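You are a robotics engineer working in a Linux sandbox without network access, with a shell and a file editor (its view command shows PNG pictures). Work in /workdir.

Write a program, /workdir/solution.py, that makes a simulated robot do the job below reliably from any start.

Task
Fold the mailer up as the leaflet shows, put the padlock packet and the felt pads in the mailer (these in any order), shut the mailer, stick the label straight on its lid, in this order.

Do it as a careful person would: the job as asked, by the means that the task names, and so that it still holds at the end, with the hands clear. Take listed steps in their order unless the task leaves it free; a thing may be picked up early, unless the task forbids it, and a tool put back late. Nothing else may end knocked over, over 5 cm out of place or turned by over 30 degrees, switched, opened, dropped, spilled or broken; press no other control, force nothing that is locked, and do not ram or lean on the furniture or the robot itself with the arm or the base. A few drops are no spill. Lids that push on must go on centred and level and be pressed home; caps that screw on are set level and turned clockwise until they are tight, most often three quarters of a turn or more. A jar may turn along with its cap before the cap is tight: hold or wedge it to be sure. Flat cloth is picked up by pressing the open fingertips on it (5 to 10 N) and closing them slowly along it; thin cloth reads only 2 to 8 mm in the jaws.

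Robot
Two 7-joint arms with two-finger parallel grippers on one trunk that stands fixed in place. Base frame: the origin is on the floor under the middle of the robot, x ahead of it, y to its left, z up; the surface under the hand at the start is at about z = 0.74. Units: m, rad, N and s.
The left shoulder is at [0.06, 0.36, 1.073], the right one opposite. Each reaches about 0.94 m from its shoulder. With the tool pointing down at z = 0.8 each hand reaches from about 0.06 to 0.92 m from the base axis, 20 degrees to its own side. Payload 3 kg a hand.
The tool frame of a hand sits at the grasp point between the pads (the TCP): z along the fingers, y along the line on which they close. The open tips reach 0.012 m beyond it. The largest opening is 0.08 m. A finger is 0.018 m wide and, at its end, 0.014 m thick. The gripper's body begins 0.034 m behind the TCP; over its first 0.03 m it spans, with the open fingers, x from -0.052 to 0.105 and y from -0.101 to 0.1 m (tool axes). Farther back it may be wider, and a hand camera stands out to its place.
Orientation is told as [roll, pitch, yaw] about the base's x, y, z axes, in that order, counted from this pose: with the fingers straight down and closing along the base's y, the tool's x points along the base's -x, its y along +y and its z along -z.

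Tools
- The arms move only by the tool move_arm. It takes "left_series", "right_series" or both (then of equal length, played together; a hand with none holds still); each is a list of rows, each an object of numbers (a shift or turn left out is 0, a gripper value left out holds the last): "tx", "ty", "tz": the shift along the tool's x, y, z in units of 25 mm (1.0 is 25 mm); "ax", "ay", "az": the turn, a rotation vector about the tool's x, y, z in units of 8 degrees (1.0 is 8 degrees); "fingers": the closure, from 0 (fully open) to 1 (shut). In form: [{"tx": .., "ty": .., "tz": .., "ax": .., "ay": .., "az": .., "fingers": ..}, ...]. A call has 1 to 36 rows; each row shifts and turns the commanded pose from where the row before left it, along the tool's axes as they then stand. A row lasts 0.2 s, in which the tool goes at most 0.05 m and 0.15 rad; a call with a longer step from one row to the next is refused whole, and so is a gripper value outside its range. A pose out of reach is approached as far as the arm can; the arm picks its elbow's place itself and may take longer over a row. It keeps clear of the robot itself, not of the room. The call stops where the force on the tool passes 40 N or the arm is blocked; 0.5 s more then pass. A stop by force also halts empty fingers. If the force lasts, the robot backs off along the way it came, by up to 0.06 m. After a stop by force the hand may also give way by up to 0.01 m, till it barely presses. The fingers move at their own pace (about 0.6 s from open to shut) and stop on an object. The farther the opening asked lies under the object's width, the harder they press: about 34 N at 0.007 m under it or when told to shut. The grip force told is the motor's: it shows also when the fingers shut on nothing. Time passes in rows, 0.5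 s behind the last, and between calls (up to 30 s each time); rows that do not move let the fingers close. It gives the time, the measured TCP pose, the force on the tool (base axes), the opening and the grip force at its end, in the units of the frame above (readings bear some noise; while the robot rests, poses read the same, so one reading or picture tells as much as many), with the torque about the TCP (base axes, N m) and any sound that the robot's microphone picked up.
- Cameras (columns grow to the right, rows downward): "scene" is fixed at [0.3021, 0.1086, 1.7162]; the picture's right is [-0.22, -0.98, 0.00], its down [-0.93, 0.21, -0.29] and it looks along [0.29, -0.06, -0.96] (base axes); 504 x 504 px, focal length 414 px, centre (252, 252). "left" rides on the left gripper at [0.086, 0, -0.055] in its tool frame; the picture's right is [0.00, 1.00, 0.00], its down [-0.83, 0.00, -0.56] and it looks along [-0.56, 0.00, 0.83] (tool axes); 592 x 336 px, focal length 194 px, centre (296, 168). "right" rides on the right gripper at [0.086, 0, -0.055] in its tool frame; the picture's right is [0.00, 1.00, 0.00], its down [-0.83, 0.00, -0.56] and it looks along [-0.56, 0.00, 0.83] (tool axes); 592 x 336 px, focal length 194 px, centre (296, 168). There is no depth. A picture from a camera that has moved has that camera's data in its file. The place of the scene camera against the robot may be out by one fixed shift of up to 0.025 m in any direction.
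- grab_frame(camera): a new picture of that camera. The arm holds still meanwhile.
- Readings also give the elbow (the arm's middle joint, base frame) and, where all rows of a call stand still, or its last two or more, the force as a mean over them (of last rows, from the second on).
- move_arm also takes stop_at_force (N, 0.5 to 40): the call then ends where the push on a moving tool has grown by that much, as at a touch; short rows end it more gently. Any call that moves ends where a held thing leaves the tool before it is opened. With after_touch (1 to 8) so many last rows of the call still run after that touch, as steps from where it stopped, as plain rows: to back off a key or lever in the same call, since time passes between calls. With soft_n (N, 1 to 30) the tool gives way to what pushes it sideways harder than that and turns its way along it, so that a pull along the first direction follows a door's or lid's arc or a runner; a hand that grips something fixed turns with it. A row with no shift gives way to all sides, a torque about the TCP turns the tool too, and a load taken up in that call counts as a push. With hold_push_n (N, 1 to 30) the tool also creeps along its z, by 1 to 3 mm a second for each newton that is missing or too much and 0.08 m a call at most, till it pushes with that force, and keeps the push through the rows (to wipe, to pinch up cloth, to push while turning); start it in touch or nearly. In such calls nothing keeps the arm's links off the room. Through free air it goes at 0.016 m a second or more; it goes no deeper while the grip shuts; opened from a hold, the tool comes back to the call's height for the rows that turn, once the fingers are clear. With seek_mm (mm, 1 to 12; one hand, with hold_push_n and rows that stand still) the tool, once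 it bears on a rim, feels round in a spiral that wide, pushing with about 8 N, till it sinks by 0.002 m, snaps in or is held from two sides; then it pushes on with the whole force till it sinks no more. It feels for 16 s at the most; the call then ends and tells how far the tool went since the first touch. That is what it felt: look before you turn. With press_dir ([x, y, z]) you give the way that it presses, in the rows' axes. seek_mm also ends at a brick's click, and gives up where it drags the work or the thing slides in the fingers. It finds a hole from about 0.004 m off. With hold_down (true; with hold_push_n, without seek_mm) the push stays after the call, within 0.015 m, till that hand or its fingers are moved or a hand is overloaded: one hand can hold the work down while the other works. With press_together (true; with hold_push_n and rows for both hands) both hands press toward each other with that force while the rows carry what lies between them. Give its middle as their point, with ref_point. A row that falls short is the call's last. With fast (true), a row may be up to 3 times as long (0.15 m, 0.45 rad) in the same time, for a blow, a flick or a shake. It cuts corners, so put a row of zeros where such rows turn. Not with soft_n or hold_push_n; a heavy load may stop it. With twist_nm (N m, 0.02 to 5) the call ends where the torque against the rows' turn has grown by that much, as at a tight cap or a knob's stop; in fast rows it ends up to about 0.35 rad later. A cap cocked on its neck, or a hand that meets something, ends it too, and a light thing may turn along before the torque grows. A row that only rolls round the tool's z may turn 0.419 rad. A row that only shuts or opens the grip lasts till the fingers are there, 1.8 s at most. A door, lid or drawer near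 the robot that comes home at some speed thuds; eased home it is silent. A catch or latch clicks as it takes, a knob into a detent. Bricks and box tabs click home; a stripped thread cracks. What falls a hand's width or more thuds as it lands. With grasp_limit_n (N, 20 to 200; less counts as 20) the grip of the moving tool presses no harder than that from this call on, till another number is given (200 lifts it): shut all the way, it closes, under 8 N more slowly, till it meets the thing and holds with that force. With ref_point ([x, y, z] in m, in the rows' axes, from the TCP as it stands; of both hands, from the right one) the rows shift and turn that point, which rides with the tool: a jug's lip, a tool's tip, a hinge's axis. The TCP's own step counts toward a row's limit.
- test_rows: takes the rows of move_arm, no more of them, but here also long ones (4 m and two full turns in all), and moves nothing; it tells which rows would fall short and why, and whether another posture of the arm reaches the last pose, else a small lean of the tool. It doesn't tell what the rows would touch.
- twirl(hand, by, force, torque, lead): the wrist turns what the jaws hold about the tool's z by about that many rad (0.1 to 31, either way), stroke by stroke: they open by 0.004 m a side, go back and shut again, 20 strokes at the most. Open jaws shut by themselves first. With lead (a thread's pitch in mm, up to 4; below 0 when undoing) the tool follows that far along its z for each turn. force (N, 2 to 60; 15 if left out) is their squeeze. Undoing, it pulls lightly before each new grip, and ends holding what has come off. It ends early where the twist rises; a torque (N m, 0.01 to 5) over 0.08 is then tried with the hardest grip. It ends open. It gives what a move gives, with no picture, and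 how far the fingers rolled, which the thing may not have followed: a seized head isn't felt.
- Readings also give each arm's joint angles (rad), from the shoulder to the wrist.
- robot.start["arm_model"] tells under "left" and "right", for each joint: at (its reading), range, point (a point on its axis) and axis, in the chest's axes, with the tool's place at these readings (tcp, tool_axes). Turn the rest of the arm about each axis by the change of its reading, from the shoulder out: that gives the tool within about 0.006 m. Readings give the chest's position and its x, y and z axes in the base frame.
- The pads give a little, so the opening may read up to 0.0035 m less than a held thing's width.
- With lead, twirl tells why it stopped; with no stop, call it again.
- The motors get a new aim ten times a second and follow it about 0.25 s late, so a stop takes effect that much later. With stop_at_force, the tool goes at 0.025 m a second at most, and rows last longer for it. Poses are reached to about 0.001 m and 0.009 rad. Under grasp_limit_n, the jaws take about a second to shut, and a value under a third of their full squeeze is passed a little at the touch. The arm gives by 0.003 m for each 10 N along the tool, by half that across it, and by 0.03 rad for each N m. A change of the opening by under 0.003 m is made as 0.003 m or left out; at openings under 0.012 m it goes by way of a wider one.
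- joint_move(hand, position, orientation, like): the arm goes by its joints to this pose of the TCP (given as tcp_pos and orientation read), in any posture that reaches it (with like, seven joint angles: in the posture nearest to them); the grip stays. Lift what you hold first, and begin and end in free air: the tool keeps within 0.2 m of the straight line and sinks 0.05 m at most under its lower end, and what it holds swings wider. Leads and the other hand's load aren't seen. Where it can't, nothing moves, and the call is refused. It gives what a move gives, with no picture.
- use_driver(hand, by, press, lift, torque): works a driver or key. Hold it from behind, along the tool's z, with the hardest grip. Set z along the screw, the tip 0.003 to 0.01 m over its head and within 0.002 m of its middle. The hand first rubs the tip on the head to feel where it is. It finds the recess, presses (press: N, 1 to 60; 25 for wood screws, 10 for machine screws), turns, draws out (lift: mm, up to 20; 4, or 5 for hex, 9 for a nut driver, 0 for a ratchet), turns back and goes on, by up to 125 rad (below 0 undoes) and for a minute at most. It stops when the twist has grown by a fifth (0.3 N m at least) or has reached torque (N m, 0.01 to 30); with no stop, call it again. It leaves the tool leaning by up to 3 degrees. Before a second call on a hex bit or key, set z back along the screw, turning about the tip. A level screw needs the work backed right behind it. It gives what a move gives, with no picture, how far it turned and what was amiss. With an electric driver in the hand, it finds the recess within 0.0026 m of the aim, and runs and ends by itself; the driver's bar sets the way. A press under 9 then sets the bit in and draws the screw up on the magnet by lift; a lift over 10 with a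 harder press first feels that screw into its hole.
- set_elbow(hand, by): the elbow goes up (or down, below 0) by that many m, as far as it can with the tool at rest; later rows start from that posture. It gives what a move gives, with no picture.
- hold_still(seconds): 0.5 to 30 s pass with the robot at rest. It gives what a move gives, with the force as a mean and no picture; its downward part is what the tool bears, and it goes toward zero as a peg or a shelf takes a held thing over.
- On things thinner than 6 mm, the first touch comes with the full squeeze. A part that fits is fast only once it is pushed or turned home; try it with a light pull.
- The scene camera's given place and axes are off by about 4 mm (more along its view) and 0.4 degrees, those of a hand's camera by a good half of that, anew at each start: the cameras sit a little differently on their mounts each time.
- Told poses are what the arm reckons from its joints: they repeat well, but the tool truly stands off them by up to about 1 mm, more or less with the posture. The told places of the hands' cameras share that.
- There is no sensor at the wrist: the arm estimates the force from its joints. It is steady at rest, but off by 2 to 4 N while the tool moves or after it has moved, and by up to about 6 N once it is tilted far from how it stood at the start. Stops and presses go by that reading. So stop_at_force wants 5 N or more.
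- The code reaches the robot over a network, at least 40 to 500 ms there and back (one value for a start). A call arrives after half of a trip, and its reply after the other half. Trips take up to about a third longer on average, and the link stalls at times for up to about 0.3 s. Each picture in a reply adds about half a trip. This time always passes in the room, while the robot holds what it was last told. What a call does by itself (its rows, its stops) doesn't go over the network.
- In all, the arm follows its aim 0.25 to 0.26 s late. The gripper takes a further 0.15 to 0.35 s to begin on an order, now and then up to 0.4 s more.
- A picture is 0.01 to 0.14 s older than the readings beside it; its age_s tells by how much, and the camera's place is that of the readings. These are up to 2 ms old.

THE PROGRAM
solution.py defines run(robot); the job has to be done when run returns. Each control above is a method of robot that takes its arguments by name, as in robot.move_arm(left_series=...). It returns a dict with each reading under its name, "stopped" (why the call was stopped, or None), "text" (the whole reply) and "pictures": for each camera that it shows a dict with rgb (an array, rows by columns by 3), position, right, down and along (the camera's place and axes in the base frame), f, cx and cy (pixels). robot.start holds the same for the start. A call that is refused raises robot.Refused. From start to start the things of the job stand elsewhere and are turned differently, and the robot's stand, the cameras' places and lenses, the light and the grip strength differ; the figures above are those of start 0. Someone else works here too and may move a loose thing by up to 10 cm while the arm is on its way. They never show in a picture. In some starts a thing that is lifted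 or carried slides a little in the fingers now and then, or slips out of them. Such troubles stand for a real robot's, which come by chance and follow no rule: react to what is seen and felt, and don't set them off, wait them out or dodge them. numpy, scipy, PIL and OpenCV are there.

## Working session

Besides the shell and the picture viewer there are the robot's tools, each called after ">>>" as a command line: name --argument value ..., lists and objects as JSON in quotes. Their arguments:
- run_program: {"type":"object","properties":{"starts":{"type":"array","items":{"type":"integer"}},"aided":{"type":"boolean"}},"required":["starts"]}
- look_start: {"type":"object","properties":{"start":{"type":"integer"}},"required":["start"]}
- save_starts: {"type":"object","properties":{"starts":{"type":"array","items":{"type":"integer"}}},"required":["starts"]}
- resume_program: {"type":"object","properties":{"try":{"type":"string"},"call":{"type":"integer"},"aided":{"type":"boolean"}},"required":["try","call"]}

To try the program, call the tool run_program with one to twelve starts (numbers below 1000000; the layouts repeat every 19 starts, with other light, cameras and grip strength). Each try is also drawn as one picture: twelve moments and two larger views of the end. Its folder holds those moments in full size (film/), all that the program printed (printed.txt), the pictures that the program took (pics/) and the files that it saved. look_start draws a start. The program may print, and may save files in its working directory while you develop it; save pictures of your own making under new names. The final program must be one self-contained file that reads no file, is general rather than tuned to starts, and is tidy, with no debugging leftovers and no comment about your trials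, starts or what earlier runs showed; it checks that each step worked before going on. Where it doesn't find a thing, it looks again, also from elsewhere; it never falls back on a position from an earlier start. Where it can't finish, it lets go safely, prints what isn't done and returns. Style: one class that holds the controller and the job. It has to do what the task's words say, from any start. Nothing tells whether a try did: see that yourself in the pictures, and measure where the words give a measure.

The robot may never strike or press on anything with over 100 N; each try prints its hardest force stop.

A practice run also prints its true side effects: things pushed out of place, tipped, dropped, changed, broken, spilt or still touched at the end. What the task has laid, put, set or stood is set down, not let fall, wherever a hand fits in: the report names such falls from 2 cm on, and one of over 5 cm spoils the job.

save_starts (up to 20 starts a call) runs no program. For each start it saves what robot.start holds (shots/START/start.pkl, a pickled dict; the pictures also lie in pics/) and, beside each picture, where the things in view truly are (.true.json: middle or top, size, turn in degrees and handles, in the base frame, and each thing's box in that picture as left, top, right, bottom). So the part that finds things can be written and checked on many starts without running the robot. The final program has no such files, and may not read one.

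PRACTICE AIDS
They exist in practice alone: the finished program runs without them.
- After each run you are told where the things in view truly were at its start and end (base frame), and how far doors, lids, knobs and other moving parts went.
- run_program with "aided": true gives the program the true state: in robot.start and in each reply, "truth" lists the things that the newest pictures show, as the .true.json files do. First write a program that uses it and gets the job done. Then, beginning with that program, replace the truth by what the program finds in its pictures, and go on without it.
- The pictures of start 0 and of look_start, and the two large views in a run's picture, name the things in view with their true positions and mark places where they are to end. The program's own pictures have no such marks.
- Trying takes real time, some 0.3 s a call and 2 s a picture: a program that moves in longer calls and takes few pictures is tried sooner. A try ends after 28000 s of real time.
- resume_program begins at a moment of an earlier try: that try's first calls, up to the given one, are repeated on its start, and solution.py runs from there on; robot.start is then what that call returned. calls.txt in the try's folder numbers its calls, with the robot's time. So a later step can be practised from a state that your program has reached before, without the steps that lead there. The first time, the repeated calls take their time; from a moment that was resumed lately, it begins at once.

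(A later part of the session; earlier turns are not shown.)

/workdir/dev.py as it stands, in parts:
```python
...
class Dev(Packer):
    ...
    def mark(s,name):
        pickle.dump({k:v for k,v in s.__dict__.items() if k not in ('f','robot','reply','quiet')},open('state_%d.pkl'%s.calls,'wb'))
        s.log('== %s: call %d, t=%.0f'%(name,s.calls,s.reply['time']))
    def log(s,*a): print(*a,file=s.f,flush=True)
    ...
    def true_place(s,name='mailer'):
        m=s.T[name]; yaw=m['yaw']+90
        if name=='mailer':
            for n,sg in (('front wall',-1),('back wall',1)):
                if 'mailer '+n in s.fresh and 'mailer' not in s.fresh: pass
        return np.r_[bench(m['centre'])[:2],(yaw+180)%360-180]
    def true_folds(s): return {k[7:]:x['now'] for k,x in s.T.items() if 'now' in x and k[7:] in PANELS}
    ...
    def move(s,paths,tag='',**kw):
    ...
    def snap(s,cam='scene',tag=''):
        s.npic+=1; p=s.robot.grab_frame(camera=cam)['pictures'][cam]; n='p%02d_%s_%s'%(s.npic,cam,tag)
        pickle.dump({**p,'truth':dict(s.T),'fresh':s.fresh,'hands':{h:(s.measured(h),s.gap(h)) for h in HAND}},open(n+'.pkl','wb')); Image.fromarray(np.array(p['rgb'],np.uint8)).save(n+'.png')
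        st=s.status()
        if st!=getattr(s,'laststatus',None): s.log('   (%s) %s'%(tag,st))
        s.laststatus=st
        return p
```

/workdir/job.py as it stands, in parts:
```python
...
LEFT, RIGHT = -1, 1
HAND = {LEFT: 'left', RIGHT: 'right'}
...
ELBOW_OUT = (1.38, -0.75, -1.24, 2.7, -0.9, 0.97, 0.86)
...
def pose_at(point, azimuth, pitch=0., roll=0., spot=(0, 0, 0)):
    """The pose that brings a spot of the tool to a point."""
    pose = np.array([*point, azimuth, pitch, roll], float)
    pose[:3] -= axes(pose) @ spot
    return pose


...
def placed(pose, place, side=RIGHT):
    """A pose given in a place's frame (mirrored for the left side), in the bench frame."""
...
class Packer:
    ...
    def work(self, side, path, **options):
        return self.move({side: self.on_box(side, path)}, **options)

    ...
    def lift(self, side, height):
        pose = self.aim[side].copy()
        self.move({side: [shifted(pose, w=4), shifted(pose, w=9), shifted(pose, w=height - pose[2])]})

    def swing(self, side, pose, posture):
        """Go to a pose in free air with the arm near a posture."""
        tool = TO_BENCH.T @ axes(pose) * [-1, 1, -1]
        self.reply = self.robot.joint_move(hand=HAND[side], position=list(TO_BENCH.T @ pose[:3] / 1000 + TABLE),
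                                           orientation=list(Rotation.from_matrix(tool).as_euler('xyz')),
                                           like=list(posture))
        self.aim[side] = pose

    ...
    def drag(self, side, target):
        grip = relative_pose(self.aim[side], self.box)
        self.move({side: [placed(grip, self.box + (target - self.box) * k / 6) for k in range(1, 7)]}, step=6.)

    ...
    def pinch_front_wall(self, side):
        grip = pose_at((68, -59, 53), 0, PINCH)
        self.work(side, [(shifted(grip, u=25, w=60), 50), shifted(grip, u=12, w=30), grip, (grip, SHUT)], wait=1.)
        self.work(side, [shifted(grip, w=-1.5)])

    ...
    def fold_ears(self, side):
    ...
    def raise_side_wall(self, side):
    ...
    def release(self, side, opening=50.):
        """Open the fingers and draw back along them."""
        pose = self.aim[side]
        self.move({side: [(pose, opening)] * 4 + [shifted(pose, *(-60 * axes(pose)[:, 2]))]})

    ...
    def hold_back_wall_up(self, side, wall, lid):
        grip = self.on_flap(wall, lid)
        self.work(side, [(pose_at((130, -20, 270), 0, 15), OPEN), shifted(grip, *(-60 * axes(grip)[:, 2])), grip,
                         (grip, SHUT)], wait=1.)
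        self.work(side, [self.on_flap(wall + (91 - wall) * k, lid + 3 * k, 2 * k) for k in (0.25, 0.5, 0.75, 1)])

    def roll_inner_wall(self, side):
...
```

>>> resume_program --try "029_start14" --call 43 --aided true

```text
start 14: the program ran to its end; ended at 211 s after 46 calls; force stops 0; side effects: order flap is still touched; picture: runs/030_start14/film.png
truly, at the start (base frame, m): mailer middle [0.485, -0.03, 0.741], turned -91.0 degrees; padlock packet middle [0.571, 0.37, 0.765], turned -161.0 degrees; mailer inside top [0.489, -0.03, 0.743], turned -91.0 degrees; felt pads middle [0.598, 0.274, 0.763], turned -170.0 degrees; address label middle [0.606, -0.434, 0.815], turned -88.0 degrees; mailer left inner wall middle [0.49, 0.169, 0.741], turned to 0.0 degrees (shut 90.0, open 0.0); mailer left wall top middle [0.489, 0.135, 0.741], turned to 0.0 degrees (shut 90.0, open 0.0); order board middle [0.585, 0.322, 0.747], turned -165.0 degrees; mailer left outer wall middle [0.488, 0.1, 0.741], turned to -0.0 degrees (shut 90.0, open 0.0); mailer left back ear middle [0.577, 0.089, 0.741], turned to 0.0 degrees (shut 90.0, open 0.0); mailer right lid wing middle [0.662, -0.145, 0.741], turned to 0.0 degrees (shut 90.0, open 0.0); mailer right back ear middle [0.571, -0.153, 0.741], turned to 0.0 degrees (shut 90.0, open 0.0); mailer right wall top middle [0.481, -0.195, 0.741], turned to 0.0 degrees (shut 90.0, open 0.0); mailer right inner wall middle [0.48, -0.229, 0.741], turned to 0.0 degrees (shut 90.0, open 0.0); mailer left front ear middle [0.399, 0.093, 0.741], turned to -0.0 degrees (shut 90.0, open 0.0); mailer left lid wing middle [0.668, 0.076, 0.741], turned to 0.0 degrees (shut 90.0, open 0.0)
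truly, at the end (base frame, m): mailer middle [0.42, -0.047, 0.742], turned -96.0 degrees; padlock packet middle [0.571, 0.37, 0.765], turned -161.0 degrees; mailer inside top [0.424, -0.047, 0.743], turned -96.0 degrees; felt pads middle [0.598, 0.274, 0.763], turned -170.0 degrees; address label middle [0.606, -0.434, 0.815], turned -88.0 degrees; mailer tuck flap middle [0.502, -0.056, 0.945], turned to 2.3 degrees (shut 90.0, open 0.0); mailer right lid wing middle [0.476, -0.164, 0.862], turned to 0.5 degrees (shut 90.0, open 0.0); mailer right back ear middle [0.442, -0.145, 0.771], turned to 89.6 degrees (shut 90.0, open 0.0); mailer right front ear middle [0.351, -0.162, 0.772], turned to 4.0 degrees (shut 90.0, open 0.0); mailer lid middle [0.488, -0.054, 0.861], turned to -12.0 degrees (shut 90.0, open 0.0); mailer right outer wall middle [0.407, -0.176, 0.742], turned to 0.3 degrees (shut 90.0, open 0.0); mailer left lid wing middle [0.499, 0.056, 0.862], turned to 0.0 degrees (shut 90.0, open 0.0); mailer right wall top middle [0.404, -0.211, 0.742], turned to -0.1 degrees (shut 90.0, open 0.0); mailer front wall middle [0.361, -0.041, 0.773], turned to 90.0 degrees (shut 90.0, open 0.0); mailer back wall middle [0.478, -0.053, 0.773], turned to 91.4 degrees (shut 90.0, open 0.0); mailer right inner wall middle [0.4, -0.245, 0.742], turned to -0.0 degrees (shut 90.0, open 0.0)
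truly, parts that move: mailer left inner wall turns from 90 (shut) to 0 (open) degrees: 0 at the start, 0 to 0.2 on the way, 0.2 at the end; mailer left wall top turns from 90 (shut) to 0 (open) degrees: 0 at the start, 0 to 0 on the way, -0 at the end; mailer left outer wall turns from 90 (shut) to 0 (open) degrees: -0 at the start, -0 to 3.7 on the way, 0.4 at the end; mailer left back ear turns from 90 (shut) to 0 (open) degrees: 0 at the start, -9.9 to 0 on the way, -7 at the end; mailer right lid wing turns from 90 (shut) to 0 (open) degrees: 0 at the start, 0 to 0.5 on the way, 0.5 at the end; mailer right back ear turns from 90 (shut) to 0 (open) degrees: 0 at the start, -9.9 to 157.9 on the way, 89.6 at the end; mailer right wall top turns from 90 (shut) to 0 (open) degrees: 0 at the start, -0.3 to 0 on the way, -0.1 at the end; mailer right inner wall turns from 90 (shut) to 0 (open) degrees: 0 at the start, 0 to 0.3 on the way, -0 at the end
```

```bash
cd /workdir; ./show 4 0.7 | cut -c1-230
```

```text
/workdir/runs/030_start14/
   () ~lBE=-10 rBE=-10 ~lFE=-33 rFE=-38 ~BW=79 ~FW=94 LID=-14 box[-3 6 1|-1] t0
127.5 274 L[-68 -59 52] g2.8/22N {f+/FW 0, f-/FW 0}
        lBE=-10 ~rBE=-10 lFE=-33 rFE=-38 BW=79 FW=90 LID=-14 box[0 0 2|0] t0
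128.4 275 L[-68 -59 52] g2.8/21N {f+/FW 0, f-/FW 0}
   () lBE=-10 ~rBE=-10 lFE=-33 rFE=-38 BW=79 FW=90 LID=-14 box[0 0 1|0] t0
== pinched: call 52, t=128
132.7 290 R[138 58 40] F[3 1 2] g60.0
        lBE=-10 rBE=-10 lFE=-33 rFE=-38 BW=78 FW=90 ~LID=-14 box[0 0 2|0] t0
138.2 291 R[56 10 42] g60.2 {f-/rBE 0} ARMS 7 block/body
        lBE=-10 rBE=119 lFE=-33 rFE=-38 BW=86 FW=90 LID=-14 box[-1 -0 1|0] t0
139.5 292 R[110 5 92] g60.0
        lBE=-10 rBE=65 lFE=-33 rFE=-38 BW=80 FW=90 ~LID=-14 box[-1 -0 1|0] t0
142.0 294 R[182 50 42]
        lBE=-10 rBE=65 lFE=-33 rFE=-38 BW=79 FW=90 ~LID=-14 box[0 0 2|0] t0
148.3 295 R[110 42 43] {f+/rBE 0}
        lBE=-10 rBE=158 lFE=-33 rFE=-37 BW=72 FW=90 ~LID=-14 box[-1 1 1|0] t0
149.9 296 R[161 28 42]
        lBE=-10 rBE=91 lFE=-33 rFE=-37 BW=70 FW=90 ~LID=-14 box[-1 -0 2|0] t0
154.3 298 R[157 -97 68] LIM r q4=3.01 | right hand out of reach, approached as far as the arm can: row 8 (row 8: the arm would meet the robot's body; short by 0.025 m and 0.0 rad)
        lBE=-10 rBE=91 lFE=-33 rFE=-37 BW=70 FW=90 ~LID=-14 box[0 0 1|0] t0
155.2 299 R[158 -97 68] LIM r q4=3.01 | right hand out of reach, approached as far as the arm can: row 1 (row 1: the arm would meet the robot's body; short by 0.026 m and 0.0 rad)
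        lBE=-10 rBE=91 lFE=-33 rFE=-37 BW=70 FW=90 ~LID=-14 box[0 0 2|0] t0
157.9 300 R[171 -23 93]
        lBE=-10 rBE=90 lFE=-33 rFE=4 BW=70 FW=90 ~LID=-14 box[0 0 2|0] t0
== ears: call 62, t=158
162.3 319 L[-72 -59 54] g2.8/22N R[241 -22 125] LIM r q4=3.03 | right hand out of reach, approached as far as the arm can: row 8 (row 8: the arm would meet the robot's body; short by 0.003 m and 0.052 rad)
        lOW=3 lBE=-8 rBE=90 lFE=-33 rFE=4 BW=70 FW=90 ~LID=-14 box[-1 -0 9|0] t4
163.2 321 R[241 -22 125] LIM r q4=3.03 | right hand out of reach, approached as far as the arm can: row 1 (row 1: the arm would meet the robot's body; short by 0.017 m and 0.122 rad)
164.1 322 L[-72 -59 54] g2.8/22N R[241 -22 125] LIM r q4=3.03 | right hand out of reach, approached as far as the arm can: row 1 (row 1: the arm would meet the robot's body; short by 0.012 m and 0.122 rad)
        lOW=4 lBE=-8 rBE=90 lFE=-33 rFE=4 BW=70 FW=90 ~LID=-14 box[-1 -0 9|0] t4
165.0 324 R[241 -22 125] LIM r q4=3.03 | right hand out of reach, approached as far as the arm can: row 1 (row 1: the arm would meet the robot's body; short by 0.013 m and 0.122 rad)
167.5 325 R[71 -22 107]
        lOW=4 lBE=-6 rBE=90 lFE=-33 rFE=4 BW=70 FW=90 ~LID=-14 box[-1 -0 9|0] t4
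172.2 326 R[60 -22 71]
174.1 327 R[142 -21 137] LIM r q4=2.89
   () lOW=3 lBE=-6 rBE=90 lFE=-33 rFE=4 BW=70 FW=90 ~LID=-14 box[-1 -0 9|0] t4
== raised: call 70, t=174
177.9 332 L[-97 -58 110] g49.6
        lBE=-7 rBE=90 lFE=-33 rFE=4 ~BW=70 FW=90 ~LID=-14 box[-1 1 1|0] t0
186.1 343 L[-45 167 188] g2.8/22N {f+/TF 0, f-/TF 0}
        ~lBE=-7 rBE=90 ~lFE=-33 rFE=4 BW=71 FW=90 LID=-15 box[-1 1 2|0] t0
187.7 345 L[-45 84 216] g2.8/22N {f+/TF 0, f-/TF 1}
        ~lBE=-7 rBE=90 ~lFE=-33 rFE=4 BW=91 FW=90 LID=-12 TF=2 box[0 0 2|0] t0
   () lBE=-7 rBE=90 ~lFE=-33 rFE=4 BW=91 FW=90 LID=-12 TF=2 box[0 0 2|0] t0
== flap: call 74, t=188
191.6 350 R[191 -8 112]
        lBE=-7 rBE=90 ~lFE=-33 rFE=4 BW=91 FW=90 LID=-12 TF=2 box[-1 1 2|0] t0
194.6 351 R[99 -7 91]
196.7 352 R[81 -8 68] g69.6
198.6 353 R[77 -8 48] g49.6
199.9 354 R[81 -8 38] g41.6
201.5 355 R[88 -8 37] g25.6
203.1 356 R[95 -8 37] g7.2
204.2 357 R[94 -8 33] g7.2
205.1 358 R[95 -8 30] g7.2
206.0 359 R[95 -8 27] g7.2
206.9 360 R[95 -8 25] g7.2
208.3 361 R[95 -8 27] g34.2
209.8 362 R[96 -7 103] g40.2 ARMS 50 l6/l7
   () lBE=-7 rBE=90 lFE=-33 ~rFE=4 BW=92 FW=90 LID=-12 TF=2 box[-1 1 2|0] t0
   () ~lBE=-7 rBE=90 ~lFE=-33 rFE=4 BW=91 FW=90 LID=-12 TF=2 box[-1 1 2|0] t0
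== rolled: call 89, t=210
```

```bash
cd /workdir; cat lay.py; cat lib.py; cat ortho.py | head -40; ls v | head -80
```

```text
import pickle,json,cv2,numpy as np
from lib import *
tiles=[]
for s in range(19):
    st=pickle.load(open(f'shots/{s}/start.pkl','rb'))
    p=st['pictures']['scene']
    xs=np.arange(0.95,0.05,-0.003); ys=np.arange(0.6,-0.6,-0.003)
    X,Y=np.meshgrid(xs,ys,indexing='ij')
    uv=proj(p,np.c_[X.ravel(),Y.ravel(),np.full(X.size,0.74)]).reshape(*X.shape,2).astype(np.float32)
    im=cv2.remap(np.array(p['rgb'],np.uint8),uv[...,0],uv[...,1],cv2.INTER_LINEAR)
    for x in (0.2,0.3,0.4):
        r=int((0.95-x)/0.003); im[r,::4]=(0,255,255)
    cv2.putText(im,str(s),(3,20),0,0.7,(255,255,0),2)
    tiles.append(im)
tiles.append(tiles[0]*0)
Image.fromarray(np.vstack([np.hstack(tiles[i:i+4]) for i in range(0,20,4)])).save('v/a.png')
import numpy as np, json, pickle
from scipy.spatial.transform import Rotation as Rot, Slerp
from PIL import Image
DOWN=np.diag([-1.,1,-1])
def rpy2R(o): return Rot.from_euler('xyz',o).as_matrix()@DOWN
def R2rpy(R): return Rot.from_matrix(R@DOWN).as_euler('xyz')
def rot(ax,deg):
    ax=np.array(ax,float); return Rot.from_rotvec(ax/np.linalg.norm(ax)*np.radians(deg)).as_matrix()
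def Rx(d): return rot([1,0,0],d)
def Ry(d): return rot([0,1,0],d)
def Rz(d): return rot([0,0,1],d)
class Ctl:
    def __init__(s,robot):
        s.r=robot; s.last=robot.start; s.cmd={}; s.T={}
        for h in ('left','right'): s.sync(h)
        s.note(robot.start)
    def note(s,rep):
        s.last=rep
        t=rep.get('truth')
        if t is not None:
            s.rawtruth=t
            if isinstance(t,dict): t=t.get('things',[])
            for x in t: s.T[x['name']]=x
        return rep
    def pose(s,h): return np.array(s.last[h+'_tcp_pos']),rpy2R(s.last[h+'_orientation'])
    def sync(s,h): s.cmd[h]=s.pose(h)
    def go(s,step=0.04,turn=0.13,hold=0,**kw):
        """left=[(p,R,f),...], right=[...]"""
        paths={h:kw.pop(h) for h in ('left','right') if h in kw}
        n=max(len(p) for p in paths.values())
        rows={h:[] for h in paths}
        for i in range(n):
            k=1; seg={}
            for h,P in paths.items():
                w=P[min(i,len(P)-1)]
                p0,R0=s.cmd[h]; p1=p0 if w[0] is None else np.array(w[0],float); R1=R0 if w[1] is None else w[1]
                rv=Rot.from_matrix(R0.T@R1).as_rotvec()
                k=max(k,int(np.ceil(np.linalg.norm(p1-p0)/step)),int(np.ceil(np.linalg.norm(rv)/turn)))
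                seg[h]=(p0,R0,p1,R1,rv,w[2] if len(w)>2 else None)
            for h,(p0,R0,p1,R1,rv,f) in seg.items():
                for j in range(k):
                    Rj=R0@Rot.from_rotvec(rv*j/k).as_matrix()
                    t=Rj.T@(p1-p0)/k/0.025; a=np.degrees(rv/k)/8
                    row=dict(zip(('tx','ty','tz','ax','ay','az'),map(float,np.r_[t,a])))
                    if f is not None: row['fingers']=float(f)
                    rows[h].append(row)
                s.cmd[h]=(p1,R1)
        for h in rows: rows[h]+=[{'tx':0.0}]*hold
        N=len(next(iter(rows.values())))
        for a in range(0,N,36):
            rep=s.note(s.r.move_arm(**{h+'_series':rows[h][a:a+36] for h in rows},**kw))
            if rep['stopped']:
                for h in rows: s.sync(h)
                break
        return rep
    def snap(s,cam,name):
        rep=s.note(s.r.grab_frame(camera=cam)); p=rep['pictures'][cam]
        pickle.dump(p,open(name+'.pkl','wb')); Image.fromarray(np.array(p['rgb'],np.uint8)).save(name+'.png'); return p
def frame(z,x):
    z=np.array(z,float);z/=np.linalg.norm(z);x=np.array(x,float);x=x-z*(x@z);x/=np.linalg.norm(x)
    return np.c_[x,np.cross(z,x),z]
CAMP=np.array([0.086,0,-0.055]); CAMA=np.array([-0.563,0,0.8265]); CAMD=np.array([-0.8265,0,-0.563])
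def lookat(eye,target,down):
    a=np.array(target,float)-eye; a/=np.linalg.norm(a); d=np.array(down,float); d=d-a*(d@a); d/=np.linalg.norm(d)
    r=np.cross(d,a)
    R=np.c_[r,d,a]@np.c_[[0,1,0],CAMD,CAMA].T
    R=Rot.from_matrix(R).as_matrix()
    return np.array(eye)-R@CAMP,R
def proj(p,X):
    X=np.atleast_2d(X)-p['position']; z=X@np.array(p['along'])
    return np.c_[p['cx']+p['f']*(X@np.array(p['right']))/z,p['cy']+p['f']*(X@np.array(p['down']))/z]
def ray(p,uv):
    uv=np.atleast_2d(uv).astype(float)
    return np.array(p['along'])+np.outer((uv[:,0]-p['cx'])/p['f'],p['right'])+np.outer((uv[:,1]-p['cy'])/p['f'],p['down'])
def onplane(p,uv,z):
    d=ray(p,uv); return p['position']+d*((z-p['position'][2])/d[:,2])[:,None]
SHORT={'front wall':'FW','back wall':'BW','lid':'LID','tuck flap':'TF'}
for S,s_ in (('left','l'),('right','r')):
    for a,b in (('front ear','FE'),('back ear','BE'),('outer wall','OW'),('wall top','WT'),('inner wall','IW'),('lid wing','WG')): SHORT[S+' '+a]=s_+b
class Exp(Ctl):
    """mailer frame in mm: u right, v back, w up"""
    def __init__(s,robot):
        super().__init__(robot); s.f=open('log.txt','w'); s.n=0
        if 'mailer' in s.T: s.locate()
    def locate(s):
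        m=s.T['mailer']; a=np.radians(m['yaw']); s.O=np.array([m['centre'][0],m['centre'][1],0.74]); s.M=Rz(m['yaw'])
    def W(s,p): return s.O+s.M@np.array(p,float)/1000
    def wp(s,p,R=None,f=None): return (None if p is None else s.W(p),None if R is None else s.M@R,f)
    def mv(s,tag='',**kw):
        hs=[h for h in ('left','right') if h in kw]
        for h in hs: kw[h]=[s.wp(*w) for w in kw[h]]
        r=s.go(**kw); s.state(tag,hs); return r
    def loc(s,h):
        p,R=s.pose(h); return s.M.T@(p-s.O)*1000,s.M.T@R
    def state(s,tag,hs=('left','right')):
        t='%5.1f %-8s'%(s.last['time'],tag)
        for h in hs:
            p,R=s.loc(h); e=s.M.T@(s.pose(h)[0]-s.cmd[h][0])*1000; ea=np.degrees(Rot.from_matrix(s.pose(h)[1]@s.cmd[h][1].T).magnitude())
            t+=' %s[%.1f %.1f %.1f] e[%.1f %.1f %.1f|%.0f] F[%.1f %.1f %.1f] g%.1f'%(h[0].upper(),*p,*e,ea,*(s.M.T@s.last[h+'_ft_force']),s.last[h+'_finger_gap']*1000)
        if s.last['stopped']: t+=' STOP '+str(s.last['stopped'])[11:90]
        for l in s.last['text'].split('\n'):
            k=l.split(':')[0]
            if not (k.startswith(('left_','right_','chest','time','stop')) or 'joints allow' in k): t+=' | '+l[:200]
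        s.log(t)
    def log(s,*a): print(*a,file=s.f,flush=True)
    def note(s,rep):
        old=getattr(s,'last',None); super().note(rep)
        if 'left_tcp_pos' not in rep: s.last=old
        return rep
    def angles(s,tag=''):
        t=s.rawtruth; t=t.get('things',[]) if isinstance(t,dict) else t
        o=' '.join('%s=%.0f'%(SHORT[x['name'][7:]],x['now']) for x in t if 'now' in x and x['name'][7:] in SHORT and abs(x['now'])>0.5)
        for x in t:
            if x['name']=='mailer': o+=' base[%.0f %.0f %.0f] yaw%.0f tilt%s'%(*(s.M.T@(np.array(x['centre'])-s.O)*1000),x['yaw'],x['tilt'])
        s.log('   ANG',tag,o)
    def look(s,cam='scene',tag=''):
        s.n+=1; p=s.snap(cam,'p%02d_%s_%s'%(s.n,cam,tag))
        if hasattr(s,'rawtruth'): s.angles(tag)
        return p
# tool pointing down in the mailer frame, camera toward the robot
D=Rz(90)@DOWN
from lib import *
import cv2
def ortho(p,o,a,b,ra,rb,res,grid=0.01,lab=True):
    """plane through o with axes a (right), b (up)"""
    A=np.arange(ra[0],ra[1],res);B=np.arange(rb[1],rb[0],-res)
    AA,BB=np.meshgrid(A,B)
    X=np.array(o)+AA.reshape(-1,1)*np.array(a)+BB.reshape(-1,1)*np.array(b)
    uv=proj(p,X).reshape(len(B),len(A),2).astype(np.float32)-0.5
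    im=cv2.remap(np.array(p['rgb'],np.uint8),uv[...,0],uv[...,1],cv2.INTER_CUBIC)
    if grid:
        ov=im.copy()
        for g in np.arange(np.ceil(ra[0]/grid),ra[1]/grid):
            x=int(round((g*grid-ra[0])/res)); cv2.line(ov,(x,0),(x,len(B)),(0,255,255),1); cv2.putText(im,'%d'%round(g*grid*1000),(x+2,10),0,0.33,(255,255,0))
        for g in np.arange(np.ceil(rb[0]/grid),rb[1]/grid):
            y=int(round((rb[1]-g*grid)/res)); cv2.line(ov,(0,y),(len(A),y),(0,255,255),1); cv2.putText(im,'%d'%round(g*grid*1000),(0,y-2),0,0.33,(255,255,0))
        im=cv2.addWeighted(im,0.75,ov,0.25,0)
    return im
a.png
b.png
blank.png
leaf.png
scenes0.png
scenes1.png
scenes2.png
scenes3.png
```

```bash
cd /workdir; ls shots/3 shots/3/pics; python3 - <<'E'
import json
t=json.load(open('shots/3/pics/000_scene.true.json'))
t=t.get('things',t) if isinstance(t,dict) else t
for x in t: print({k:v for k,v in x.items()})
E
python3 lay.py
```

```text
shots/3:
pics
start.pkl

shots/3/pics:
000_left.json
000_left.png
000_left.true.json
000_right.json
000_right.png
000_right.true.json
000_scene.json
000_scene.png
000_scene.true.json
{'name': 'mailer', 'centre': [0.45, -0.019, 0.741], 'size': [0.196, 0.118, 0.003], 'yaw': -93.0, 'tilt': 0, 'foot_top_z': [0.74, 0.743], 'box': [170, 225, 275, 308]}
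{'name': 'padlock packet', 'centre': [0.698, 0.247, 0.765], 'size': [0.075, 0.048, 0.022], 'yaw': 97.0, 'tilt': 0, 'foot_top_z': [0.754, 0.776], 'box': [144, 102, 184, 135]}
{'name': 'mailer inside', 'top': [0.454, -0.02, 0.743], 'size': [0.152, 0.091], 'yaw': -93.0}
{'name': 'felt pads', 'centre': [0.598, 0.241, 0.763], 'size': [0.08, 0.045, 0.018], 'yaw': 88.0, 'tilt': 0, 'foot_top_z': [0.754, 0.772], 'box': [125, 141, 167, 176]}
{'name': 'address label', 'centre': [0.527, -0.362, 0.815], 'size': [0.06, 0.085, 0.0], 'yaw': -75.0, 'tilt': 0, 'foot_top_z': [0.814, 0.816], 'box': [401, 287, 410, 318]}
{'name': 'mailer right wall top', 'centre': [0.442, -0.184, 0.741], 'moves': 'turns', 'axis': [-1.0, 0.05, 0.0], 'pivot': [0.442, -0.181, 0.741], 'now': 0.0, 'shut_open': [90.0, 0.0]}
{'name': 'mailer right inner wall', 'centre': [0.44, -0.218, 0.741], 'handles': [[0.439, -0.242, 0.741]], 'moves': 'turns', 'axis': [-1.0, 0.05, 0.0], 'pivot': [0.442, -0.187, 0.741], 'now': 0.0, 'shut_open': [90.0, 0.0]}
{'name': 'mailer right back ear', 'centre': [0.533, -0.145, 0.741], 'handles': [[0.528, -0.166, 0.741]], 'moves': 'turns', 'axis': [-1.0, 0.05, 0.0], 'pivot': [0.537, -0.119, 0.741], 'now': 0.0, 'shut_open': [90.0, 0.0], 'box': [275, 259, 301, 277]}
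{'name': 'mailer right outer wall', 'centre': [0.444, -0.149, 0.741], 'moves': 'turns', 'axis': [-1.0, 0.05, 0.0], 'pivot': [0.445, -0.118, 0.741], 'now': -0.0, 'shut_open': [90.0, 0.0], 'box': [271, 268, 302, 283]}
{'name': 'label feeder', 'centre': [0.566, -0.352, 0.777], 'size': [0.12, 0.118, 0.075], 'yaw': -75.0, 'tilt': 0, 'foot_top_z': [0.74, 0.815], 'box': [402, 259, 427, 320]}
{'name': 'mailer right lid wing', 'centre': [0.625, -0.139, 0.741], 'handles': [[0.635, -0.162, 0.741]], 'moves': 'turns', 'axis': [-1.0, 0.05, 0.0], 'pivot': [0.623, -0.116, 0.741], 'now': 0.0, 'shut_open': [90.0, 0.0], 'box': [291, 199, 325, 237]}
{'name': 'mailer right front ear', 'centre': [0.355, -0.136, 0.741], 'handles': [[0.358, -0.157, 0.741]], 'moves': 'turns', 'axis': [-1.0, 0.05, 0.0], 'pivot': [0.354, -0.109, 0.741], 'now': -0.0, 'shut_open': [90.0, 0.0]}
{'name': 'mailer back wall', 'centre': [0.541, -0.024, 0.741], 'moves': 'turns', 'axis': [-0.05, -1.0, 0.0], 'pivot': [0.509, -0.023, 0.741], 'now': -0.0, 'shut_open': [90.0, 0.0], 'box': [198, 202, 279, 267]}
{'name': 'order board', 'centre': [0.648, 0.244, 0.747], 'size': [0.12, 0.21, 0.014], 'yaw': 93.0, 'tilt': 0, 'foot_top_z': [0.74, 0.754], 'box': [113, 91, 200, 193]}
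{'name': 'mailer lid', 'centre': [0.63, -0.029, 0.741], 'moves': 'turns', 'axis': [-0.05, -1.0, 0.0], 'pivot': [0.572, -0.026, 0.741], 'now': -0.0, 'shut_open': [90.0, 0.0], 'box': [216, 160, 309, 232]}
{'name': 'mailer front wall', 'centre': [0.36, -0.015, 0.741], 'moves': 'turns', 'axis': [0.05, 1.0, 0.0], 'pivot': [0.392, -0.016, 0.741], 'now': 0.0, 'shut_open': [90.0, 0.0], 'box': [157, 273, 235, 342]}
```

View /workdir/v/a.png

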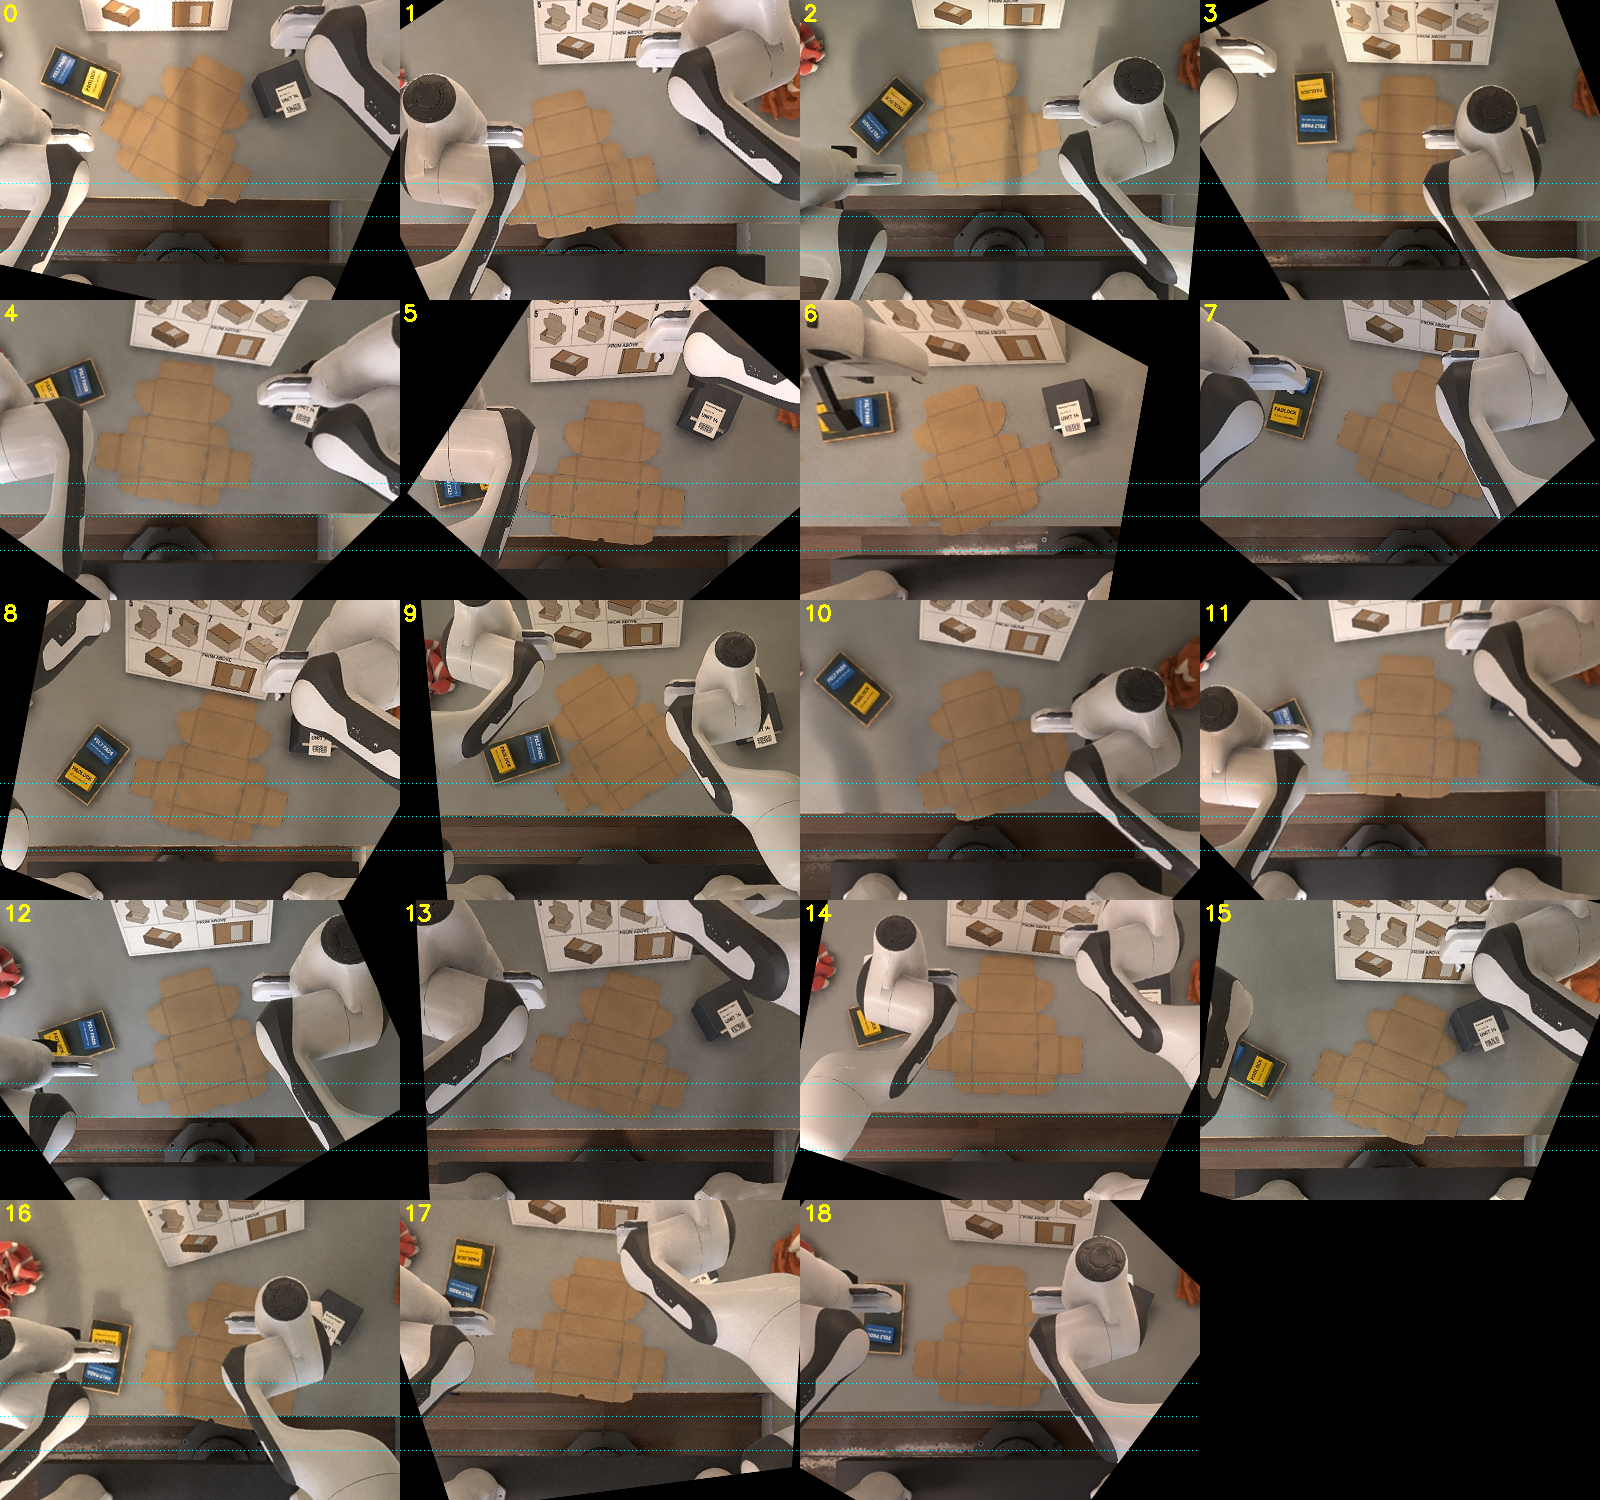

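```bash
cd /workdir; cat > solution.py <<'E'
import sys; sys.path.insert(0,'/workdir')
from dev import *
def run(robot):
    c=Dev(robot,resume=('029_start14',43))
    c.quiet=True
    c.box=c.true_place()
    c.drag(RIGHT,np.array([20,485,0.])); c.snap(); c.box=c.true_place(); c.log(c.box)
    c.lift(RIGHT,30); c.work(RIGHT,[pose_at((220,0,120),90,0)]); 
    c.move({RIGHT:[np.array([280,430,200,0,0,0.])],LEFT:[np.array([-250,330,200,-90,0,0.])]})
    for s in HAND: c.swing(s,placed(np.array([280,430,200,-90,0,0.]),(0,0,0),s),ELBOW_OUT)
    c.snap(); c.box=c.true_place(); c.quiet=False
    c.pinch_front_wall(LEFT); c.snap()
    c.mark('pinched')
    c.fold_ears(RIGHT); c.snap()
    c.mark('ears')
    c.raise_side_wall(RIGHT); c.snap()
    c.mark('raised')
    c.release(LEFT)
    f=c.true_folds()
    c.hold_back_wall_up(LEFT,f['back wall'],f['lid']); c.snap()
    c.mark('flap')
    c.roll_inner_wall(RIGHT); c.snap(); c.snap('right')
    c.mark('rolled')
E
```

```text
(no output)
```

>>> resume_program --try "029_start14" --call 43 --aided true

```text
start 14: the program ran to its end; ended at 220 s after 48 calls; force stops 1, the hardest at 40 N; side effects: order flap is still touched; picture: runs/031_start14/film.png
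truly, at the start (base frame, m): mailer middle [0.485, -0.03, 0.741], turned -91.0 degrees; padlock packet middle [0.571, 0.37, 0.765], turned -161.0 degrees; mailer inside top [0.489, -0.03, 0.743], turned -91.0 degrees; felt pads middle [0.598, 0.274, 0.763], turned -170.0 degrees; address label middle [0.606, -0.434, 0.815], turned -88.0 degrees; mailer left inner wall middle [0.49, 0.169, 0.741], turned to 0.0 degrees (shut 90.0, open 0.0); mailer left wall top middle [0.489, 0.135, 0.741], turned to 0.0 degrees (shut 90.0, open 0.0); order board middle [0.585, 0.322, 0.747], turned -165.0 degrees; mailer left outer wall middle [0.488, 0.1, 0.741], turned to -0.0 degrees (shut 90.0, open 0.0); mailer left back ear middle [0.577, 0.089, 0.741], turned to 0.0 degrees (shut 90.0, open 0.0); mailer right lid wing middle [0.662, -0.145, 0.741], turned to 0.0 degrees (shut 90.0, open 0.0); mailer right back ear middle [0.571, -0.153, 0.741], turned to 0.0 degrees (shut 90.0, open 0.0); mailer right wall top middle [0.481, -0.195, 0.741], turned to 0.0 degrees (shut 90.0, open 0.0); mailer right inner wall middle [0.48, -0.229, 0.741], turned to 0.0 degrees (shut 90.0, open 0.0); mailer left front ear middle [0.399, 0.093, 0.741], turned to -0.0 degrees (shut 90.0, open 0.0); mailer left lid wing middle [0.668, 0.076, 0.741], turned to 0.0 degrees (shut 90.0, open 0.0)
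truly, at the end (base frame, m): mailer middle [0.423, -0.047, 0.742], turned -96.0 degrees; padlock packet middle [0.571, 0.37, 0.765], turned -161.0 degrees; mailer inside top [0.427, -0.047, 0.744], turned -96.0 degrees; felt pads middle [0.598, 0.274, 0.763], turned -170.0 degrees; address label middle [0.606, -0.434, 0.815], turned -88.0 degrees; mailer right inner wall middle [0.412, -0.155, 0.812], turned to 68.1 degrees (shut 90.0, open 0.0); mailer tuck flap middle [0.505, -0.054, 0.946], turned to 1.8 degrees (shut 90.0, open 0.0); mailer right wall top middle [0.409, -0.183, 0.796], turned to 36.4 degrees (shut 90.0, open 0.0); mailer right front ear middle [0.381, -0.138, 0.773], turned to 89.0 degrees (shut 90.0, open 0.0); mailer right outer wall middle [0.411, -0.164, 0.768], turned to 51.5 degrees (shut 90.0, open 0.0); mailer right lid wing middle [0.479, -0.163, 0.863], turned to 0.7 degrees (shut 90.0, open 0.0); mailer lid middle [0.491, -0.053, 0.862], turned to -11.4 degrees (shut 90.0, open 0.0); mailer left lid wing middle [0.502, 0.057, 0.862], turned to 0.0 degrees (shut 90.0, open 0.0); mailer front wall middle [0.364, -0.041, 0.773], turned to 89.7 degrees (shut 90.0, open 0.0); mailer back wall middle [0.481, -0.053, 0.774], turned to 91.3 degrees (shut 90.0, open 0.0); mailer left back ear middle [0.497, 0.068, 0.772], turned to -7.0 degrees (shut 90.0, open 0.0)
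truly, parts that move: mailer left inner wall turns from 90 (shut) to 0 (open) degrees: 0 at the start, 0 to 0.6 on the way, 0.6 at the end; mailer left wall top turns from 90 (shut) to 0 (open) degrees: 0 at the start, 0 to 0 on the way, -0 at the end; mailer left outer wall turns from 90 (shut) to 0 (open) degrees: -0 at the start, -0 to 7.2 on the way, 0.6 at the end; mailer left back ear turns from 90 (shut) to 0 (open) degrees: 0 at the start, -9.9 to 0 on the way, -7 at the end; mailer right lid wing turns from 90 (shut) to 0 (open) degrees: 0 at the start, 0 to 0.7 on the way, 0.7 at the end; mailer right back ear turns from 90 (shut) to 0 (open) degrees: 0 at the start, -9.9 to 158.4 on the way, 89.2 at the end; mailer right wall top turns from 90 (shut) to 0 (open) degrees: 0 at the start, -0.3 to 69 on the way, 36.4 at the end; mailer right inner wall turns from 90 (shut) to 0 (open) degrees: 0 at the start, 0 to 120.1 on the way, 68.1 at the end
```

```bash
cd /workdir; ./show 4 0.7 | cut -c1-230
```

```text
/workdir/runs/031_start14/
106.1 209 R[137 27 16] {stalk/rWG 0, f+/rIW 0, f-/base 0, f-/rOW 0} STOP stopped in row 4 (right hand): the force on the tool passed its limit at 40 N (the readings are from after the
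        ~lBE=-10 rBE=-10 lFE=-33 rFE=-38 BW=79 FW=94 LID=-14 box[-1 3 1|1] t0
[ 48. 423.  -6.]
   () ~lBE=-10 rBE=-10 ~lFE=-33 rFE=-38 ~BW=78 ~FW=94 LID=-14 box[-2 -1 1|0] t0
128.0 274 L[-68 -59 53] g2.8/21N {f+/FW 0, f-/FW 0}
        lBE=-10 ~rBE=-10 lFE=-33 rFE=-38 BW=78 FW=90 LID=-14 box[0 0 2|0] t0
128.9 275 L[-68 -59 53] F[-2 -0 4] g2.8/22N {f+/FW 0, f-/FW 0}
        lBE=-10 ~rBE=-10 lFE=-33 rFE=-38 BW=78 FW=90 LID=-14 box[0 0 1|0] t0
   () lBE=-10 ~rBE=-10 lFE=-33 rFE=-38 BW=78 FW=90 LID=-14 box[0 0 2|0] t0
== pinched: call 54, t=129
133.2 290 R[139 58 41] g60.0
        lBE=-10 rBE=-10 lFE=-33 rFE=-38 BW=77 FW=90 ~LID=-14 box[0 0 2|0] t0
138.8 291 R[56 10 43] F[4 1 1] g60.2 {f-/rBE 0} ARMS 7 block/body
        lBE=-10 rBE=121 lFE=-33 rFE=-38 BW=87 FW=90 LID=-14 box[-1 -0 1|0] t0
140.1 292 R[110 6 92] g60.0
        lBE=-10 rBE=66 lFE=-33 rFE=-38 BW=80 FW=90 ~LID=-14 box[0 0 2|0] t0
142.6 294 R[182 50 42]
148.9 295 R[110 42 43] {f+/rBE 1}
        lBE=-10 rBE=158 lFE=-33 rFE=-38 BW=72 FW=90 ~LID=-14 box[-1 1 1|1] t0
150.5 296 R[162 29 43]
        lBE=-10 rBE=91 lFE=-33 rFE=-37 BW=72 FW=90 ~LID=-14 box[0 0 2|0] t0
154.7 298 R[158 -97 68] LIM r q4=3.00 | right hand out of reach, approached as far as the arm can: row 8 (row 8: the arm would meet the robot's body; short by 0.025 m and 0.0 rad)
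163.3 299 R[114 -30 42] F[3 3 1] {f+/rFE 0} ARMS 50 block/body
        lBE=-10 rBE=91 lFE=-33 rFE=155 BW=72 FW=90 ~LID=-14 box[0 0 1|0] t0
165.2 300 R[171 -24 92]
        lBE=-10 rBE=91 lFE=-33 rFE=89 BW=72 FW=90 ~LID=-14 box[0 0 1|0] t0
== ears: call 64, t=165
170.2 319 L[-76 -59 58] g2.8/22N R[270 -22 110] LIM r q4=2.91
        lOW=7 lBE=-7 ~rBE=91 lFE=-33 rFE=89 BW=72 FW=92 ~LID=-14 box[-2 -0 19|0] t9
172.0 321 R[218 -22 60] F[4 1 1]
        lOW=3 lBE=-7 rBE=91 rWT=10 rIW=9 lFE=-33 rFE=89 rOW=11 BW=72 FW=89 ~LID=-14 box[-6 0 11|0] t4
173.5 322 L[-68 -59 53] F[-4 0 5] g2.8/22N {f+/FW 0, f-/FW 0} R[193 -22 93] {f+/rIW 0, f-/rIW 0}
        lBE=-7 rBE=91 rWT=10 rIW=9 lFE=-33 rFE=89 rOW=39 BW=72 FW=90 ~LID=-14 box[0 0 2|0] t0
175.5 324 R[113 -22 127] F[3 2 2] {f+/rIW 0, f-/rIW 0}
        lBE=-7 rBE=91 rWT=6 rIW=6 lFE=-33 rFE=89 rOW=85 BW=72 FW=90 ~LID=-14 box[-1 1 1|1] t0
177.4 325 R[71 -22 106] F[4 2 3] {f+/rIW 0, f-/rIW 0} LIM r q1=2.80
        lBE=-7 rBE=95 rWT=40 rIW=13 lFE=-33 rFE=90 rOW=90 BW=72 FW=90 ~LID=-14 box[-1 1 1|1] t0
182.1 326 R[59 -21 71] F[4 2 5] {f+/rIW 0, f-/rIW 0} LIM r q1=2.87
        lBE=-7 rBE=95 rWT=41 rIW=76 lFE=-33 rFE=96 rOW=91 BW=72 FW=90 ~LID=-14 box[-1 1 1|1] t0
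184.0 327 R[141 -22 137] LIM r q4=2.90
        lBE=-7 rBE=91 rWT=28 rIW=41 lFE=-33 rFE=89 rOW=50 BW=72 FW=90 ~LID=-14 box[0 0 1|0] t0
== raised: call 72, t=184
187.8 332 L[-89 -59 107] g49.6
        lBE=-7 rBE=91 rWT=28 rIW=41 lFE=-33 rFE=89 rOW=50 ~BW=72 FW=90 ~LID=-14 box[-1 -0 1|0] t0
196.1 343 L[-45 161 190] g2.8/22N {f+/TF 0, f-/TF 0}
        ~lBE=-7 rBE=91 rWT=28 rIW=41 ~lFE=-33 rFE=89 rOW=50 BW=72 FW=90 LID=-14 box[-1 -0 2|0] t0
197.6 345 L[-45 84 215] g2.8/22N {f+/TF 0, f-/TF 0}
        ~lBE=-7 rBE=91 rWT=28 rIW=41 ~lFE=-33 rFE=89 rOW=50 BW=91 FW=90 LID=-12 TF=2 box[-1 -1 2|0] t0
   () lBE=-7 rBE=91 rWT=28 rIW=41 ~lFE=-33 rFE=89 rOW=50 BW=91 FW=90 LID=-12 TF=2 box[-1 -1 2|0] t0
== flap: call 76, t=198
201.5 350 R[189 -8 112]
        lBE=-7 rBE=91 rWT=28 rIW=41 ~lFE=-33 rFE=89 rOW=50 BW=91 FW=90 LID=-12 TF=2 box[0 0 2|0] t0
204.4 351 R[98 -8 90] F[4 1 3] {f+/rIW 0}
        lBE=-7 rBE=91 rWT=36 rIW=50 ~lFE=-33 rFE=89 rOW=87 BW=92 FW=90 LID=-12 TF=2 box[-1 1 2|0] t0
206.5 352 R[81 -7 67] g69.6 {f+/rIW 0}
        lBE=-7 rBE=91 rWT=46 rIW=63 ~lFE=-33 rFE=90 rOW=90 BW=92 FW=90 LID=-12 TF=2 box[-1 2 2|0] t0
208.4 353 R[77 -7 47] g50.4 {f+/rIW 0}
        lBE=-7 rBE=91 rWT=56 rIW=75 ~lFE=-33 rFE=90 rOW=90 BW=91 FW=90 LID=-11 TF=2 box[-1 2 1|0] t0
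209.8 354 R[80 -8 38] g41.6 {f+/rIW 0, f-/rOW 0, f-/rWT 1}
        lBE=-7 rBE=91 rWT=59 rIW=85 ~lFE=-33 rFE=89 rOW=87 BW=91 FW=90 LID=-11 TF=2 box[-1 2 1|0] t0
211.4 355 R[88 -7 37] g26.4 {body/rWT 2, body/rIW 2, f+/rIW 1, f-/rOW 0, f-/rWT 0}
        lBE=-7 rBE=90 rWT=57 rIW=102 ~lFE=-33 rFE=89 rOW=89 BW=91 FW=90 LID=-11 box[1 2 2|0] t0
212.9 356 R[94 -7 36] g9.0/13N {body/rWT 2, body/rIW 2, f+/rWT 0, f+/rIW 0, f-/rOW 0, f-/rWT 2}
        lBE=-7 rBE=90 rWT=59 rIW=120 ~lFE=-33 rFE=90 rOW=90 BW=91 FW=90 LID=-11 box[-1 2 2|0] t0
214.0 357 R[94 -7 35] e[-1 1 3|0] F[-1 -2 9] g9.0/13N {body/rWT 1, body/rIW 1, f+/rWT 0, f+/rIW 0, f-/rOW 0, f-/rWT 1}
        lBE=-7 rBE=90 rWT=60 rIW=120 ~lFE=-33 rFE=90 rOW=90 BW=91 FW=90 LID=-11 box[-1 2 2|0] t0
215.0 358 R[94 -7 35] e[-1 1 6|0] F[1 -5 18] g9.0/13N {body/rWT 1, body/rIW 1, f+/rWT 1, f+/rIW 0, f-/rOW 0, f-/rWT 1}
        lBE=-7 rBE=90 rWT=60 rIW=119 ~lFE=-33 rFE=90 rOW=90 BW=91 FW=90 LID=-11 box[-1 2 2|0] t0
215.9 359 R[94 -7 35] e[-1 1 9|0] F[2 -6 25] g9.0/13N {body/rWT 1, body/rIW 1, f+/rWT 1, f+/rIW 0, f-/rOW 0, f-/rWT 1}
        lBE=-7 rBE=90 rWT=61 rIW=119 ~lFE=-33 rFE=90 rOW=90 BW=91 FW=90 LID=-11 box[-1 2 2|0] t0
216.8 360 R[94 -7 34] e[-1 1 10|0] F[2 -7 30] g9.0/14N {body/rWT 1, body/rIW 1, f+/rWT 1, f+/rIW 0, f-/rOW 0, f-/rWT 1}
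        lBE=-7 rBE=90 rWT=64 rIW=116 ~lFE=-33 rFE=90 rOW=90 BW=91 FW=90 LID=-11 box[-1 2 2|0] t0
218.2 361 R[93 -7 34] e[-2 1 8|1] F[1 -2 20] g34.2 {body/rWT 0, body/rIW 1, f+/rIW 0}
        lBE=-7 rBE=90 rWT=69 rIW=95 ~lFE=-33 rFE=90 rOW=90 BW=91 FW=90 LID=-11 box[-1 3 2|0] t0
219.5 362 R[95 -8 103] g40.2 ARMS 47 l6/l7
        lBE=-7 rBE=89 rWT=36 rIW=68 ~lFE=-33 rFE=89 rOW=52 BW=91 FW=90 LID=-11 TF=2 box[1 1 2|0] t0
   () lBE=-7 ~rBE=89 rWT=36 rIW=68 ~lFE=-33 rFE=89 rOW=52 BW=91 FW=90 LID=-11 TF=2 box[1 1 2|0] t0
== rolled: call 91, t=220
```

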